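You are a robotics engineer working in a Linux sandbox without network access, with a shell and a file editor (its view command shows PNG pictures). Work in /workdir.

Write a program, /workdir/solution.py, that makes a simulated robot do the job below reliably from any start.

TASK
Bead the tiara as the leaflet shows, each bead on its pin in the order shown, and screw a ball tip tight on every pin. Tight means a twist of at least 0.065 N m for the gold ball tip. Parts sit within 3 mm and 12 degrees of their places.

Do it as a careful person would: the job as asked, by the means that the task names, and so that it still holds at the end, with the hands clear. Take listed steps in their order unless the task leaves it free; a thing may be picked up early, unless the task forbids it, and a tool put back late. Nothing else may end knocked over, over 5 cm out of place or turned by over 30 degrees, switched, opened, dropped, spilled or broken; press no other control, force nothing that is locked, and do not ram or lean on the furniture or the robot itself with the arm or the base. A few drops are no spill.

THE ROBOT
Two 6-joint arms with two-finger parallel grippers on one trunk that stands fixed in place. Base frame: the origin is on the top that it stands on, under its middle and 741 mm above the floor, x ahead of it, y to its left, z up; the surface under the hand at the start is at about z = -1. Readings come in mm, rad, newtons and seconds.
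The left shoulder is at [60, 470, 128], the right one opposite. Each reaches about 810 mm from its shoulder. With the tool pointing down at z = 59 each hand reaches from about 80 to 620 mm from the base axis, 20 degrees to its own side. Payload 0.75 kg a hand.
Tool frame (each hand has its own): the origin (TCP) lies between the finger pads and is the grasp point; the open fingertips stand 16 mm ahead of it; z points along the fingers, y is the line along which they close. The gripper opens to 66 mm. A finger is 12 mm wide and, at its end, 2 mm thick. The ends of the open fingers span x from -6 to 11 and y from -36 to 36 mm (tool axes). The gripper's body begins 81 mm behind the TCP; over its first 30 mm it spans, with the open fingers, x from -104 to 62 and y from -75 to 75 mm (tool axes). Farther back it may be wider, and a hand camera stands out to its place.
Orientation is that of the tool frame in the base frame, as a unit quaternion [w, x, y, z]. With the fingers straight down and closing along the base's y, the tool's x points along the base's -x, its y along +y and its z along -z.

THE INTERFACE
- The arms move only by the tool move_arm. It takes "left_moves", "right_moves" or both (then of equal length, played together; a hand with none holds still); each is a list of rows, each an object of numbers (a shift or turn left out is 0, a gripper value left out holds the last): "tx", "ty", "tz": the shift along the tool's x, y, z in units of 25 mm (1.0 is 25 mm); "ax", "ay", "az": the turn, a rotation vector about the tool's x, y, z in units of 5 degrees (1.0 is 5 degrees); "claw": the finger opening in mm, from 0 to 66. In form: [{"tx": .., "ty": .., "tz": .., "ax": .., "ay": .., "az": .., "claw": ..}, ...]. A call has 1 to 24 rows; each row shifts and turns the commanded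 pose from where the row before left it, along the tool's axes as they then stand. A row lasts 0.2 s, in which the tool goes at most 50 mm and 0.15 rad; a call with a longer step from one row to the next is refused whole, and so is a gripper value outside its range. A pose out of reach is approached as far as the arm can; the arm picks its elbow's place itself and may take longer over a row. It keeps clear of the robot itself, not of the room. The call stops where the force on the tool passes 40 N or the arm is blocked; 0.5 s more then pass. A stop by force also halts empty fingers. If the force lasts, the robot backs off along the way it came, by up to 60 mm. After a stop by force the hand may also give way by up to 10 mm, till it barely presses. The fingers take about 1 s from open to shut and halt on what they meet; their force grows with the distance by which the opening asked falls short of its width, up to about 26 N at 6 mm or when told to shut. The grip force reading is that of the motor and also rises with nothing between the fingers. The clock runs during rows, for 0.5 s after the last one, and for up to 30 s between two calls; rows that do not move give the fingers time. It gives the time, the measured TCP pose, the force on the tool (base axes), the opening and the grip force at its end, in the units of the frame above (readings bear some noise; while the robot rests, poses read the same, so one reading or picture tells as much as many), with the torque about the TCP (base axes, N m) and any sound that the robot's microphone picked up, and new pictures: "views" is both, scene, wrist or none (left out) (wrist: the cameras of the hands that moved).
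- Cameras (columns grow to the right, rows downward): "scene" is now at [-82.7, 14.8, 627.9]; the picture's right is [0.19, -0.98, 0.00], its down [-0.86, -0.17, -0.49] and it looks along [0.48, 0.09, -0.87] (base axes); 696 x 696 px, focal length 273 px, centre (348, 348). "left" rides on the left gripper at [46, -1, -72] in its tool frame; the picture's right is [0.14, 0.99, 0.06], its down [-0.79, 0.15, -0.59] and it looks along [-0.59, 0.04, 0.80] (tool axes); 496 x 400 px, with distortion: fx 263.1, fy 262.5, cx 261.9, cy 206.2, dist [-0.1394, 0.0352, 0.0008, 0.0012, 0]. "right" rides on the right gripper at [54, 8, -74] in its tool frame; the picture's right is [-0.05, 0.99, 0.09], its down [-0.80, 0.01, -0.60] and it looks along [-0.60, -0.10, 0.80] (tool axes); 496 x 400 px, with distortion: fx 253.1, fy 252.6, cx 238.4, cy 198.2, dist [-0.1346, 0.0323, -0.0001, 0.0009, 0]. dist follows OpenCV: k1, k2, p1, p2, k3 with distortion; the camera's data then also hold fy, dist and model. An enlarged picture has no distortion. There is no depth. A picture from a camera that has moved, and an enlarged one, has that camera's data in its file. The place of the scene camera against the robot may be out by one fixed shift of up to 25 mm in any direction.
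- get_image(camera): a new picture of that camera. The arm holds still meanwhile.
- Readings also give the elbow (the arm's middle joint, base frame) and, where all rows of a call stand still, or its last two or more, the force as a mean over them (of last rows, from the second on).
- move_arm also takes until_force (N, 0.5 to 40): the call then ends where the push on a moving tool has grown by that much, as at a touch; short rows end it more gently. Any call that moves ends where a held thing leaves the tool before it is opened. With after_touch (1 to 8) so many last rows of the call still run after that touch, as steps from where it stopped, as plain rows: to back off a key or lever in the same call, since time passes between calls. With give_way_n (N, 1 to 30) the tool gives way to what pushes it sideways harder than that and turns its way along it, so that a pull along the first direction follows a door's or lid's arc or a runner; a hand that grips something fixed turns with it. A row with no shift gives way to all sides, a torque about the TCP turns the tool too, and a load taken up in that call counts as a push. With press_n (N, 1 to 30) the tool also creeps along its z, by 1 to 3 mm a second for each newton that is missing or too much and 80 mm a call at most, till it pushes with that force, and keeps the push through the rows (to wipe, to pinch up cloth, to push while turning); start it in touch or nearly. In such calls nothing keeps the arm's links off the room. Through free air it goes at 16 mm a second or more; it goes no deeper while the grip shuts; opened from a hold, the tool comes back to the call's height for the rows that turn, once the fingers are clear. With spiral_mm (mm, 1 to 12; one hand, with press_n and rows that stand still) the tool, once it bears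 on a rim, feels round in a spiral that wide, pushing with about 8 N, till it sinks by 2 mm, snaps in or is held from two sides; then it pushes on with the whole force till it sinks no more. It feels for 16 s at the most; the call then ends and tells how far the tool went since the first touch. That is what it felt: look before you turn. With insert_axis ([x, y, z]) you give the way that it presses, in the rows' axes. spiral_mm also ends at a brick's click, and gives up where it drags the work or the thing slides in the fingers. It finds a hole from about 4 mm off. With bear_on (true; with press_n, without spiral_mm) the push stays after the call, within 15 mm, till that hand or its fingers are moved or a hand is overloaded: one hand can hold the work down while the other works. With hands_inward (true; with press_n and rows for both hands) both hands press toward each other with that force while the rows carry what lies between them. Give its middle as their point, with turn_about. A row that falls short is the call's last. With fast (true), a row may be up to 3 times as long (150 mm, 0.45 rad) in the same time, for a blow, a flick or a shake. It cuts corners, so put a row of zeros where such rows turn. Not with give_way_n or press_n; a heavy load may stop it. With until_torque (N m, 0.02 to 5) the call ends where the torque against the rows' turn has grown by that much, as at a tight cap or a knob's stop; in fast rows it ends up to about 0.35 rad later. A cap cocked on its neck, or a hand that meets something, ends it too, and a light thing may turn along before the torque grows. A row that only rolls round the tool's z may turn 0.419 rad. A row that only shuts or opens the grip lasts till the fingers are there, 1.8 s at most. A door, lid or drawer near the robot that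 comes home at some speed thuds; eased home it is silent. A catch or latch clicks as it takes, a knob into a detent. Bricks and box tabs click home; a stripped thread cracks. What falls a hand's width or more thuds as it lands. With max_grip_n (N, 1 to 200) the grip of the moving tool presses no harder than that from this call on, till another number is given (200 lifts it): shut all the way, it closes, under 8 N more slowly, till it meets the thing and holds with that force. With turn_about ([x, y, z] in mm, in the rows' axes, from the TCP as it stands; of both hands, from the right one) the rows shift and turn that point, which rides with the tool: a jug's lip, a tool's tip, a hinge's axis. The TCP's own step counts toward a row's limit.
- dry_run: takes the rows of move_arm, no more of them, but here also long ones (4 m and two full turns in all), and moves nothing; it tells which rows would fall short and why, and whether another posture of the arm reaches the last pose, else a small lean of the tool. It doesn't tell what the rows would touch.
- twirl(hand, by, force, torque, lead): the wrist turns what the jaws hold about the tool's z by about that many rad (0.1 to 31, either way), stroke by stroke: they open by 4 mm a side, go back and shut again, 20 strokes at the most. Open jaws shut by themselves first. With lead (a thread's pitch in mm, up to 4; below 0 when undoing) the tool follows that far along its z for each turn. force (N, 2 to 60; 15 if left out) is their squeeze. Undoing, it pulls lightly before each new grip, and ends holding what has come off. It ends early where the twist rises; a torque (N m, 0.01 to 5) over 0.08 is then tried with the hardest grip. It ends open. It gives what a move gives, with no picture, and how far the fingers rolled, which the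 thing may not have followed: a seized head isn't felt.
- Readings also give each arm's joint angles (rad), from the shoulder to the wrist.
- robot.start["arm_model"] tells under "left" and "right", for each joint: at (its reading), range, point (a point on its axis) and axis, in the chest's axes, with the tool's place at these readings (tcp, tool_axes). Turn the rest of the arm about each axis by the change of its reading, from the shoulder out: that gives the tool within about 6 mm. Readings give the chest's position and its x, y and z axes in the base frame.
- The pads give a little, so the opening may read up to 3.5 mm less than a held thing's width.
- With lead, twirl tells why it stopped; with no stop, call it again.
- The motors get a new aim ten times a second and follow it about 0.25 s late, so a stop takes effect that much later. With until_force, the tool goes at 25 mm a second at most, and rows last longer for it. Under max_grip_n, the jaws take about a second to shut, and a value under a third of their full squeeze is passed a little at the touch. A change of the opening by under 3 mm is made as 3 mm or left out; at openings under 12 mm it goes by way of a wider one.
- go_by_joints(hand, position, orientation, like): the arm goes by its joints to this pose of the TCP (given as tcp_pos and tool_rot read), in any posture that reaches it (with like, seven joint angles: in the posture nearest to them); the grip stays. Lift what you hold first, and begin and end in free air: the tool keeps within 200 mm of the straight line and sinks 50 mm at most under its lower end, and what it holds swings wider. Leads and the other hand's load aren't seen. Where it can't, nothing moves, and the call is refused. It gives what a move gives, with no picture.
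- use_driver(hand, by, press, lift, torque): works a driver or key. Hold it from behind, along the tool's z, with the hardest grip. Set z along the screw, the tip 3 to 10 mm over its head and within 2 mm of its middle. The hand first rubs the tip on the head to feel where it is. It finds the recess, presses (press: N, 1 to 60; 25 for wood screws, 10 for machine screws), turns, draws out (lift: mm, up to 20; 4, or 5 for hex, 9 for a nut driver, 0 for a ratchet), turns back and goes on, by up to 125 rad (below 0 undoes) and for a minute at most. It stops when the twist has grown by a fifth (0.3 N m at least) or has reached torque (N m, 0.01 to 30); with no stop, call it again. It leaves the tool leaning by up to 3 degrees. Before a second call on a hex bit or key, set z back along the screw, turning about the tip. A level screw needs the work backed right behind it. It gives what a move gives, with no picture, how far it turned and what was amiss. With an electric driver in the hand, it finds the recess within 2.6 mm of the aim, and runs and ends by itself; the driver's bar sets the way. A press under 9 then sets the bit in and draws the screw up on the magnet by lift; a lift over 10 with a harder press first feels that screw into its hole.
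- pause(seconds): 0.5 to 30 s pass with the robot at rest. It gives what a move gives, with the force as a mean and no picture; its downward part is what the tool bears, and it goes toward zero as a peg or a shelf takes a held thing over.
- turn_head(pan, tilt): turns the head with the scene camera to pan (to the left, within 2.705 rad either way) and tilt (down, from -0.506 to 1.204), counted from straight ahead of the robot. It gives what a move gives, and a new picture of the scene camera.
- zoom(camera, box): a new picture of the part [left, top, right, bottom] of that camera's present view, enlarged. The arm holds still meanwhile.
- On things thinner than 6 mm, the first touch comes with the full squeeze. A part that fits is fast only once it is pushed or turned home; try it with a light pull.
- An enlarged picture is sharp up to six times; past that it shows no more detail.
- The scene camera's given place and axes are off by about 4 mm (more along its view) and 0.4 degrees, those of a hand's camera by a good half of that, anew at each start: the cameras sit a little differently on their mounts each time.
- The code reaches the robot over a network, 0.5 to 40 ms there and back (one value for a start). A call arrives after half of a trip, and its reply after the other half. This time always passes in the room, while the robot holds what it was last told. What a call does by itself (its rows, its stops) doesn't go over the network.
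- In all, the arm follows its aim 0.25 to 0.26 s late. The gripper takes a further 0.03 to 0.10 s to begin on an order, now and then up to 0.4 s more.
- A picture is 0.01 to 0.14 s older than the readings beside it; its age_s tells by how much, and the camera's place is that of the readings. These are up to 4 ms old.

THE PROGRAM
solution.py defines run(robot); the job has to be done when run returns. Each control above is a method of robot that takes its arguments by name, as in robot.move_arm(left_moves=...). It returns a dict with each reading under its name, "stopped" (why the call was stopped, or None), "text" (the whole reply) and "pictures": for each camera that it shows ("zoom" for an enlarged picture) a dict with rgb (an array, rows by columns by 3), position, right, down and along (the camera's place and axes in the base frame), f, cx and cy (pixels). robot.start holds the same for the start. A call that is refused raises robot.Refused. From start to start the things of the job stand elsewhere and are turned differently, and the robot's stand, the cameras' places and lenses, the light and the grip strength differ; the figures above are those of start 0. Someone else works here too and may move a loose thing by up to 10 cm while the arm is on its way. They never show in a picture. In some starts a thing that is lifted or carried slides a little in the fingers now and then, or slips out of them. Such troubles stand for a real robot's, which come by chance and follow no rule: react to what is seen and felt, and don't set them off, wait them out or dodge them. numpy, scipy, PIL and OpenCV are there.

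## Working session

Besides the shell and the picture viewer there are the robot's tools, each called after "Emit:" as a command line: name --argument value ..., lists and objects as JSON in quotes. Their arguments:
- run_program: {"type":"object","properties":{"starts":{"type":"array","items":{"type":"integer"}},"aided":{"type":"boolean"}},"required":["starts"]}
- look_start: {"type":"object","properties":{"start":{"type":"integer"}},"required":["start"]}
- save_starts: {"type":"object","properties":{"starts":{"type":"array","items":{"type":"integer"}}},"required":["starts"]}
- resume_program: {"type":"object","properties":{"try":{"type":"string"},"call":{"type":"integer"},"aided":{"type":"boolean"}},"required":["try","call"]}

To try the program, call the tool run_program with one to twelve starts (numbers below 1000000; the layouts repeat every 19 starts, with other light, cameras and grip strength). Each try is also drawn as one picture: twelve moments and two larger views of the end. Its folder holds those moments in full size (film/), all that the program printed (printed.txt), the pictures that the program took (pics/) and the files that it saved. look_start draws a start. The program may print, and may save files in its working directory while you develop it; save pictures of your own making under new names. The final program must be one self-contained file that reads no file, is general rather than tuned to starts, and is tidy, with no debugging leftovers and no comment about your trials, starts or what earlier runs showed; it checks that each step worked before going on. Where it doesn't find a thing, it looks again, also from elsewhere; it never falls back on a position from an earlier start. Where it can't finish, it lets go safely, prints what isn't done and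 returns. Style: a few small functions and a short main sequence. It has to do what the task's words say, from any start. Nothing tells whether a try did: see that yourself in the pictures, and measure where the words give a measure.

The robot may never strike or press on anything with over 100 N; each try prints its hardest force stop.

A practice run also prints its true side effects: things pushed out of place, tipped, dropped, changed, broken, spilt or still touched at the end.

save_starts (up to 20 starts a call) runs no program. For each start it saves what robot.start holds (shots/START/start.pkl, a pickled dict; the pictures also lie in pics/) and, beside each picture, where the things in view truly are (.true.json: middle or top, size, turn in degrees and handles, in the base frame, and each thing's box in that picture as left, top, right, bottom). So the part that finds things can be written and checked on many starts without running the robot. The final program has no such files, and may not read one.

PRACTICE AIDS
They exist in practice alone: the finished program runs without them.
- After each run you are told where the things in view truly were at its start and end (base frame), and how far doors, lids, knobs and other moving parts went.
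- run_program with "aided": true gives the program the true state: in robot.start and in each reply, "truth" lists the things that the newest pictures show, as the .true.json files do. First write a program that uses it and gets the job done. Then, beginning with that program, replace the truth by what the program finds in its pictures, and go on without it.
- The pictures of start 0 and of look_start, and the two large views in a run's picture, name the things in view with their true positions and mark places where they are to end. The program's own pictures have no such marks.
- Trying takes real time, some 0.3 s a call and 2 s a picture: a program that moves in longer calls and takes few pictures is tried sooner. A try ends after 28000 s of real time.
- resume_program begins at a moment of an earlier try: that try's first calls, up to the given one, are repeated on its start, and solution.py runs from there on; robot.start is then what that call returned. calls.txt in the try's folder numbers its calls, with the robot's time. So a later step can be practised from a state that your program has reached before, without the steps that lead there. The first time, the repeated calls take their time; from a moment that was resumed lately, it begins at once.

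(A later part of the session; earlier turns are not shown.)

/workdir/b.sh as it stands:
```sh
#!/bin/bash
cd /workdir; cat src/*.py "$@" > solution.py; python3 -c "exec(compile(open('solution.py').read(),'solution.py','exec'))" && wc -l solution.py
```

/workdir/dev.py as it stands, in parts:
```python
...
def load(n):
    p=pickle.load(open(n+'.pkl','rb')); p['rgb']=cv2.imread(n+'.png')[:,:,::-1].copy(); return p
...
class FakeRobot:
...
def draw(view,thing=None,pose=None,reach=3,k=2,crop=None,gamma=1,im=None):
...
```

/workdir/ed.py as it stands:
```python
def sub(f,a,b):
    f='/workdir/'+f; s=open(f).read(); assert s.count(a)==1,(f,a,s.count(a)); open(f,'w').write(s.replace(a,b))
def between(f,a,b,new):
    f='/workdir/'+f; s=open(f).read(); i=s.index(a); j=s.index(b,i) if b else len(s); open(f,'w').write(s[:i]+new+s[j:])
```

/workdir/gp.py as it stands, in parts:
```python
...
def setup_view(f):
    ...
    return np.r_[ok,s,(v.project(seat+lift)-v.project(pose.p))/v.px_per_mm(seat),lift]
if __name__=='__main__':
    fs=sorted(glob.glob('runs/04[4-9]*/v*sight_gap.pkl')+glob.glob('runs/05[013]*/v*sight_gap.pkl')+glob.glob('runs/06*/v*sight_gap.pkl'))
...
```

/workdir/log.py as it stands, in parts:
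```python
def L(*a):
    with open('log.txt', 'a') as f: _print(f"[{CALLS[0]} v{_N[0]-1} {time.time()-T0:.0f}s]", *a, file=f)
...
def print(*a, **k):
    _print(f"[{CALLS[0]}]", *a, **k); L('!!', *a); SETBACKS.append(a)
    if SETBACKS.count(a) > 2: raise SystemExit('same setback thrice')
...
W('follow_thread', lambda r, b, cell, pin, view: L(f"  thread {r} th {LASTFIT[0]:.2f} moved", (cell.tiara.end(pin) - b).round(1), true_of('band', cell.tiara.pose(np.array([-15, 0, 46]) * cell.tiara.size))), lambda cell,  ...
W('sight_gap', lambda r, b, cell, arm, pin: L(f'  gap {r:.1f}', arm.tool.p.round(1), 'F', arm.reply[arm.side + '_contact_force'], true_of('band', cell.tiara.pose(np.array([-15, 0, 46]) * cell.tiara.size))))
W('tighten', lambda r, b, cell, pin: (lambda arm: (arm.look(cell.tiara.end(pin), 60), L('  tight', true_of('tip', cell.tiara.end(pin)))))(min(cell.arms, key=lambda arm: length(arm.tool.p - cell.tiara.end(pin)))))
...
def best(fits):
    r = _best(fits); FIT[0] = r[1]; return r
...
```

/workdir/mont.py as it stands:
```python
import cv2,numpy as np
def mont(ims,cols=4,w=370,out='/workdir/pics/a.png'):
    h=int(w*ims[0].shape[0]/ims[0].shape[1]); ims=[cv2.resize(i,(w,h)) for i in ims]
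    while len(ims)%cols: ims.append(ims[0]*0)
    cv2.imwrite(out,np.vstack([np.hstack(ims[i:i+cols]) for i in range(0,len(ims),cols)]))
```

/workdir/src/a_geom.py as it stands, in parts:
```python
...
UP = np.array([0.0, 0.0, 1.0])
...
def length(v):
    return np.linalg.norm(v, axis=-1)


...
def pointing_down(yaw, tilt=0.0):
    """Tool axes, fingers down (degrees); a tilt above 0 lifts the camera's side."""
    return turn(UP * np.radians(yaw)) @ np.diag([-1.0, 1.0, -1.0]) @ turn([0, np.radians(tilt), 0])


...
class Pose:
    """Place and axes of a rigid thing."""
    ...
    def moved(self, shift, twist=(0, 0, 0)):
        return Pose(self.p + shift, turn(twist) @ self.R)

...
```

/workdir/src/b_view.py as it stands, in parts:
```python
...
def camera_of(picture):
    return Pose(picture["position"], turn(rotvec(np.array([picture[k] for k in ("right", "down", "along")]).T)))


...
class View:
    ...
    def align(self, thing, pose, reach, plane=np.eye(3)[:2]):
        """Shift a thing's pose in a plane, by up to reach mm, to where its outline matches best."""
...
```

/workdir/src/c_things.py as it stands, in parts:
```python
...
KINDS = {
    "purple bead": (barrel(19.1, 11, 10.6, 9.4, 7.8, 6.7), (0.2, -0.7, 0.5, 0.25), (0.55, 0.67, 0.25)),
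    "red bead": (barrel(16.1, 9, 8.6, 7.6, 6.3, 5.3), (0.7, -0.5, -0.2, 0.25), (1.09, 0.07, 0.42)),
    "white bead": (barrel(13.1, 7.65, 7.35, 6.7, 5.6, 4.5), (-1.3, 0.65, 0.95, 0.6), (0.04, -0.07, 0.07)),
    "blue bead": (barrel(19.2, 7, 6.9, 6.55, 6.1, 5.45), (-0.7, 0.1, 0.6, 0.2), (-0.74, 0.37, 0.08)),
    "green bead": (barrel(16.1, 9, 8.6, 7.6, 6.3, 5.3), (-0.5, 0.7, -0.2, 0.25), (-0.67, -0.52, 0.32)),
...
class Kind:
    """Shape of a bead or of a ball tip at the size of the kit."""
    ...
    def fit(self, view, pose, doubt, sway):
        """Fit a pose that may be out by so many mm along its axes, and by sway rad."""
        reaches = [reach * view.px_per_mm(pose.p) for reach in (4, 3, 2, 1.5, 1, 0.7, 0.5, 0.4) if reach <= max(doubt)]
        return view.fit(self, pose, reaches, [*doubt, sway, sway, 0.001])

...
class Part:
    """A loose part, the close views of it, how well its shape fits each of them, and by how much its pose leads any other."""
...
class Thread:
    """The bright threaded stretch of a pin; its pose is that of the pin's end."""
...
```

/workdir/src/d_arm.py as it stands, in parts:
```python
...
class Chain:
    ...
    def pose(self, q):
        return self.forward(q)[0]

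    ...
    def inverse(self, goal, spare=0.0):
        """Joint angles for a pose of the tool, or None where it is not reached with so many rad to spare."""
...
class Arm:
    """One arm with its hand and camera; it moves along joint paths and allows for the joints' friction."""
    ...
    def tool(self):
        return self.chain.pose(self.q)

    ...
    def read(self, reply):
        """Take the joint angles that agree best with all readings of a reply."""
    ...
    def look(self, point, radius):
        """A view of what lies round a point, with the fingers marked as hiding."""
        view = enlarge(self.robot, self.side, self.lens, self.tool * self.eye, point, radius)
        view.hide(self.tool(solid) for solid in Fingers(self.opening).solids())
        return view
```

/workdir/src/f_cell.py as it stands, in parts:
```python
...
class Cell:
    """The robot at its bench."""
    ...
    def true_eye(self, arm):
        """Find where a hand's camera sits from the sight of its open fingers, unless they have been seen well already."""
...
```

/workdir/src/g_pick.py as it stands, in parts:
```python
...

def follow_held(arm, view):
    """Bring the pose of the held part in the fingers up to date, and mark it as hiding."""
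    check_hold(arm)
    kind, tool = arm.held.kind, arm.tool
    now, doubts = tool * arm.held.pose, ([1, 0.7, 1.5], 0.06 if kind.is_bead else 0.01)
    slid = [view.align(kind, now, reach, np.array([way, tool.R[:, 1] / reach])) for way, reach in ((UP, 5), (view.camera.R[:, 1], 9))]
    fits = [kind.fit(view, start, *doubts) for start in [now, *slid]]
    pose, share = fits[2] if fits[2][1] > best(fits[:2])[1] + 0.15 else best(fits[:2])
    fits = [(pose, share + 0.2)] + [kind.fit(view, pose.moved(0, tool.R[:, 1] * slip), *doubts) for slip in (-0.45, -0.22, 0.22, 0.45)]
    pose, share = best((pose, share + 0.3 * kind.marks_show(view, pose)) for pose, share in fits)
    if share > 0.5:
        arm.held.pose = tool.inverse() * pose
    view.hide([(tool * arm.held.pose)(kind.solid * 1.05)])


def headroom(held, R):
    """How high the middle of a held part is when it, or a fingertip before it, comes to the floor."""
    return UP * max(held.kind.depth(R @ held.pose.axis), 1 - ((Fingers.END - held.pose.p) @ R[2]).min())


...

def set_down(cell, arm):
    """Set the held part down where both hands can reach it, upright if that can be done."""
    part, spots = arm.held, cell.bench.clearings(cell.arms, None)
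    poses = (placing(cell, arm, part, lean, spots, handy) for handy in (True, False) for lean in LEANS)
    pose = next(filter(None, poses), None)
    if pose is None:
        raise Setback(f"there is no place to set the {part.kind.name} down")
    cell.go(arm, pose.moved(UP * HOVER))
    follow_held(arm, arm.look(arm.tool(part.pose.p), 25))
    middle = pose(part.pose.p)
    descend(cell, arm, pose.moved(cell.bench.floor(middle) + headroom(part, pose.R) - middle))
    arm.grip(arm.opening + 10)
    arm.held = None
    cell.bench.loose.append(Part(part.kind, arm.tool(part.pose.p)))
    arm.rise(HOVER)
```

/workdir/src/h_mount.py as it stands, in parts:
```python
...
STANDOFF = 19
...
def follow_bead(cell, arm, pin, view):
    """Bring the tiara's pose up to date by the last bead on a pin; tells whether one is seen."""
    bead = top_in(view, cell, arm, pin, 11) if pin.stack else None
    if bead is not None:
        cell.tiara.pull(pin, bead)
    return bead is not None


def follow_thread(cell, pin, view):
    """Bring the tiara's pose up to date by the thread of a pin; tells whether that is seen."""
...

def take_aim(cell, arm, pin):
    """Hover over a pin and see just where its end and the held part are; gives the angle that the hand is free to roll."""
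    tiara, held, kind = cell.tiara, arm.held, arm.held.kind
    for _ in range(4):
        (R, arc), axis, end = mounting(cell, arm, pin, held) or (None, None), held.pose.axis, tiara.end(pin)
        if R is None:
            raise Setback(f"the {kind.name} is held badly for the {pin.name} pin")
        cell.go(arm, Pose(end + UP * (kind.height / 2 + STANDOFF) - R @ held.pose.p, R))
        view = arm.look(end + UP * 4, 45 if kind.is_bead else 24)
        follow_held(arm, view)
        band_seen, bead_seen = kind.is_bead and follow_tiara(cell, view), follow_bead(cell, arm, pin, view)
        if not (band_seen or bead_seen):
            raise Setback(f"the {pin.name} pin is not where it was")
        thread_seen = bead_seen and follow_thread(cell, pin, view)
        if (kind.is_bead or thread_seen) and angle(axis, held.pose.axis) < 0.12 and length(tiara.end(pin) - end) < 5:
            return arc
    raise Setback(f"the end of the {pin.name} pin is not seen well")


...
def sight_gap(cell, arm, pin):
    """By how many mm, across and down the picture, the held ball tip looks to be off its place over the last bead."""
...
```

```bash
cd /workdir && cat > t44.py <<'E'
from dev import *
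import json
D='runs/063_start1944/pics/'
def pic(n):
    p=json.load(open(D+f'{n:03d}_zoom.json')); p['rgb']=cv2.imread(D+f'{n:03d}_zoom.png')[:,:,::-1].copy(); return p
r=FakeRobot('shots/1944/start.pkl'); N=[34]; r.zoom=lambda **k:{'pictures':{'zoom':pic(N[0])}}
c=Cell(r); a=c.arms[1]; c.true_eye(a); print(a.eye_share)
size=1.03; c.tiara.size=size; K={n:Kind(n,size) for n in KINDS}; pin=c.tiara.pins[2]; pin.stack=[K[k+' bead'] for k in ('purple','white','red','blue')]
Arm.tool=property(lambda s:camera_of(pic(N[0]))*s.eye.inverse()); a.opening=13.5; ims=[]
_l=Arm.look
def lk(s,*x):
    global V; V=_l(s,*x); return V
Arm.look=lk
for seq in ((946,953,955),(1022,1029,1031)):
    N[0]=seq[0]; a.held=Part(K['ball tip'],[1,0,9.]); a.held.pose.R=pointing_down(0).T
    end=a.tool(a.held.pose.p)-UP*(K['ball tip'].height/2+STANDOFF); c.tiara.pose=c.tiara.pose.moved(end-c.tiara.end(pin))
    v=a.look(end,24); follow_held(a,v); print(a.held.pose.p,follow_bead(c,a,pin,v),follow_thread(c,pin,v),c.tiara.end(pin)-end)
    ims.append(draw(V,Thread(size),Pose(c.tiara.end(pin))))
    for n in seq[1:]:
        N[0]=n; print(sight_gap(c,a,pin),a.held.pose.p); V.hidden[:]=0; ims.append(draw(V,a.held.kind,a.tool*a.held.pose))
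mont(ims,cols=3,w=496)
E
python3 t44.py
```

```text
0.9290591014283455
[1. 0. 9.] True True [-7.71  0.21  0.  ]
[-2.14  1.55] [1. 0. 9.]
[-3.46  3.76] [1. 0. 9.]
[ 1.21  0.35 14.1 ] True True [-5.2 -1.1  0. ]
[-4.93 -0.11] [ 1.21  0.35 14.1 ]
[-5.17  0.38] [ 1.21  0.35 14.1 ]
```

View /workdir/pics/a.png

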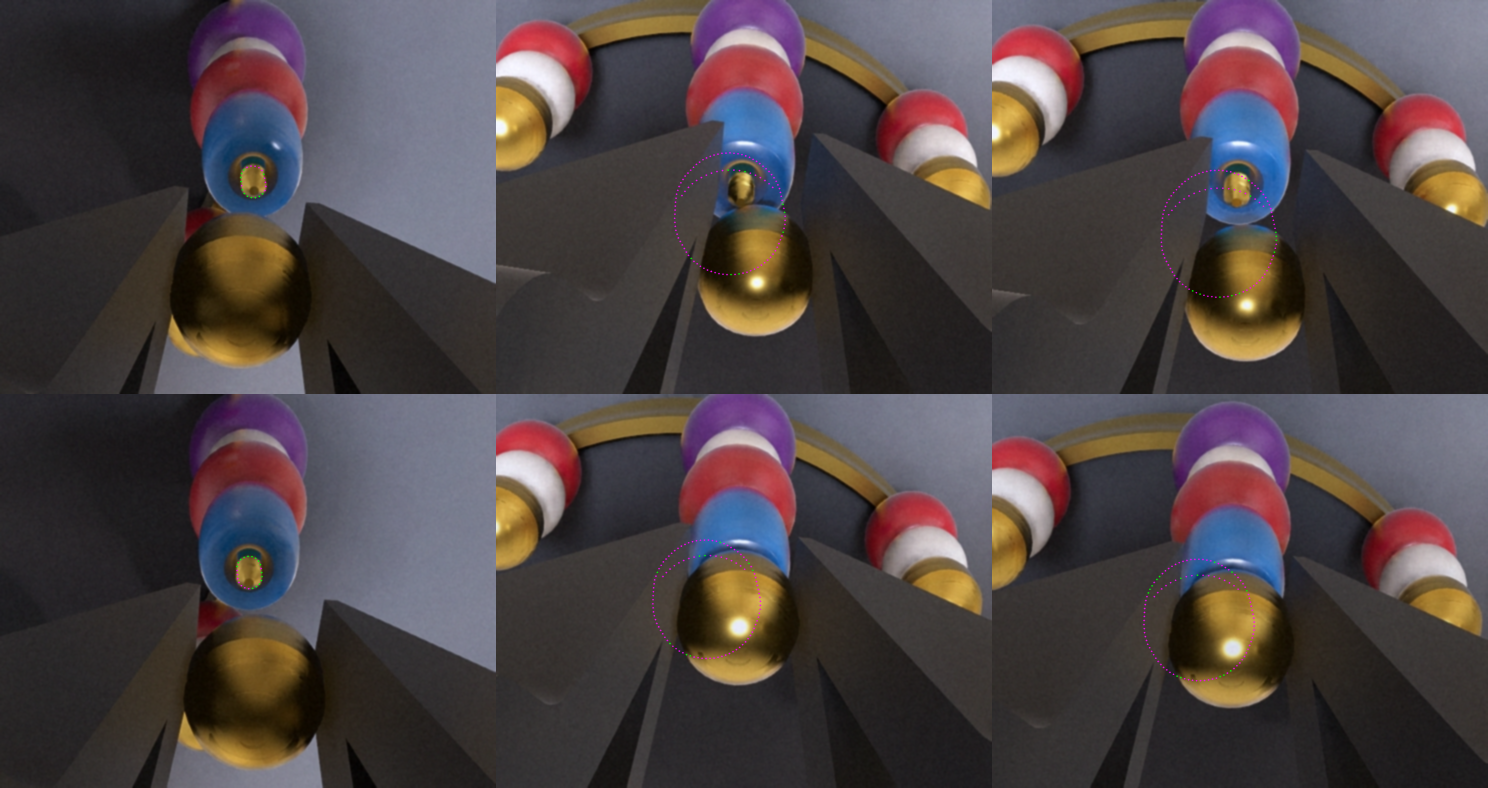

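```bash
cd /workdir && sed -i 's/N=\[34\]/N=[6]/; s/a=c.arms\[1\]/a=c.arms[0]/' t44.py && python3 t44.py
```

```text
0.8902185759096726
[0.88 0.07 7.03] True True [-3.08  1.76  0.  ]
[ 0.61 -1.1 ] [-5.72  0.03  3.27]
[0.97 8.68] [-6.07  0.06  3.71]
[-0.11  0.09  8.02] True True [-0.54  0.69  0.  ]
[-0.8  1. ] [0.08 0.1  7.31]
[-0.88  1.05] [0.22 0.08 7.06]
```

View /workdir/pics/a.png

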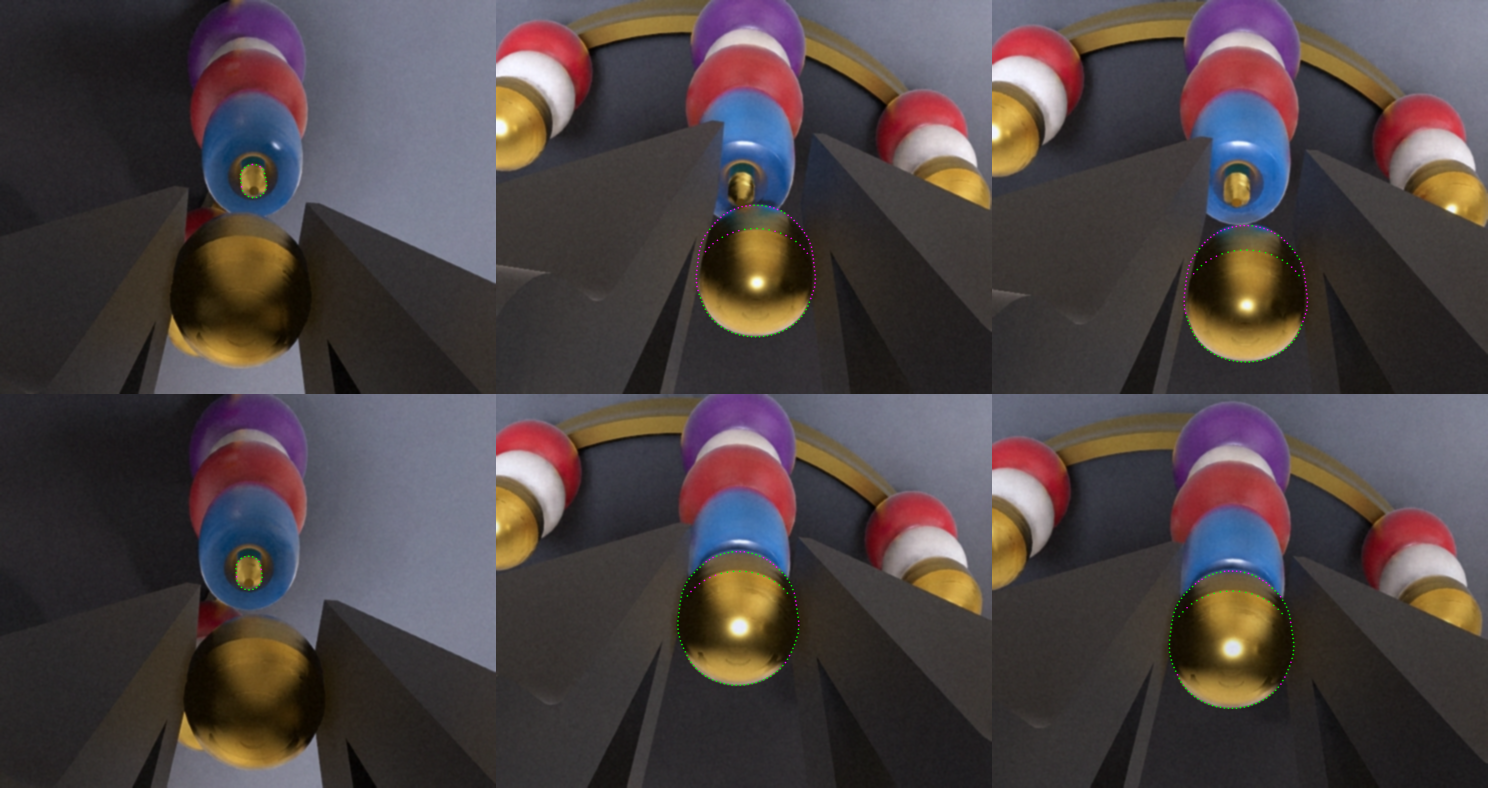

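```bash
cd /workdir && python3 - <<'E'
from ed import *
sub('src/g_pick.py','''    slid = [view.align(kind, now, reach, np.array([way, tool.R[:, 1] / reach])) for way, reach in ((UP, 5), (view.camera.R[:, 1], 9))]
    fits = [kind.fit(view, start, *doubts) for start in [now, *slid]]
    pose, share = fits[2] if fits[2][1] > best(fits[:2])[1] + 0.15 else best(fits[:2])
''','''    sunk, pushed = (view.align(kind, now, reach, np.array([way, tool.R[:, 1] / reach])) for way, reach in ((UP, 5), (tool.R[:, 0], 11)))
    fits = [kind.fit(view, start, *doubts) for start in (now, sunk, pushed)]
    pose, share = best((pose, share - unlikely) for (pose, share), unlikely in zip(fits, (0, 0, 0.12)))
''')
sub('log.py',"L(f'  gap {r:.1f}',","L(f'  gap {r[0]:.1f},{r[1]:.1f}',")
E
python3 t44.py; cat > fh.py <<'E'
from gp import *
import dev
src=open('old/src13/g_pick.py').read(); i=src.index('def follow_held'); exec(src[i:src.index('def headroom')].replace('follow_held','old_held'),dev.__dict__)
def one(f):
    out=[]
    for fn in (dev.old_held,follow_held):
        v,cell,arm,pin=setup_view(f); b=arm.held.pose.p
        try: fn(arm,v)
        except Setback: return
        out.append(arm.held.pose.p-b)
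    return f,arm.held.kind.name,out
if __name__=='__main__':
    fs=sorted(sum([glob.glob(f'runs/{r}*/v*{c}.pkl') for r in ('04[4-9]','05[013]','06') for c in ('take_aim','set_down','sight_gap')],[]))
    R=[r for r in Pool(2).map(one,fs) if r]; print(len(R))
    for f,k,(a,b) in R:
        if length(a-b)>.7: print(f,k,a,b)
E
time python3 fh.py
```

```text
0.8902185759096726
[0.88 0.07 7.03] True True [-3.08  1.76  0.  ]
[2.3  5.83] [-7.93  0.44  6.4 ]
[0.95 9.76] [-7.7   0.37  5.97]
[-0.11  0.09  8.02] True True [-0.54  0.69  0.  ]
[-0.8  1. ] [0.08 0.1  7.31]
[-0.88  1.05] [0.22 0.08 7.06]
848
runs/046_start112/v091_l_sight_gap.pkl ball tip [0.21 0.17 4.63] [ 2.08 -0.    0.51]
runs/046_start112/v135_r_sight_gap.pkl ball tip [0.25 0.01 3.  ] [1.89 0.04 0.42]
runs/062_start1939/v029_l_take_aim.pkl purple bead [-0.71 -0.   -0.44] [-1.28  0.06  0.38]
real	1m20.495s
user	2m26.943s
sys	0m8.638s
```

```bash
cd /workdir && ./b.sh && cp solution.py old/final4.py && rm -rf old/src14 && cp -r src old/src14
```

```text
1526 solution.py
```

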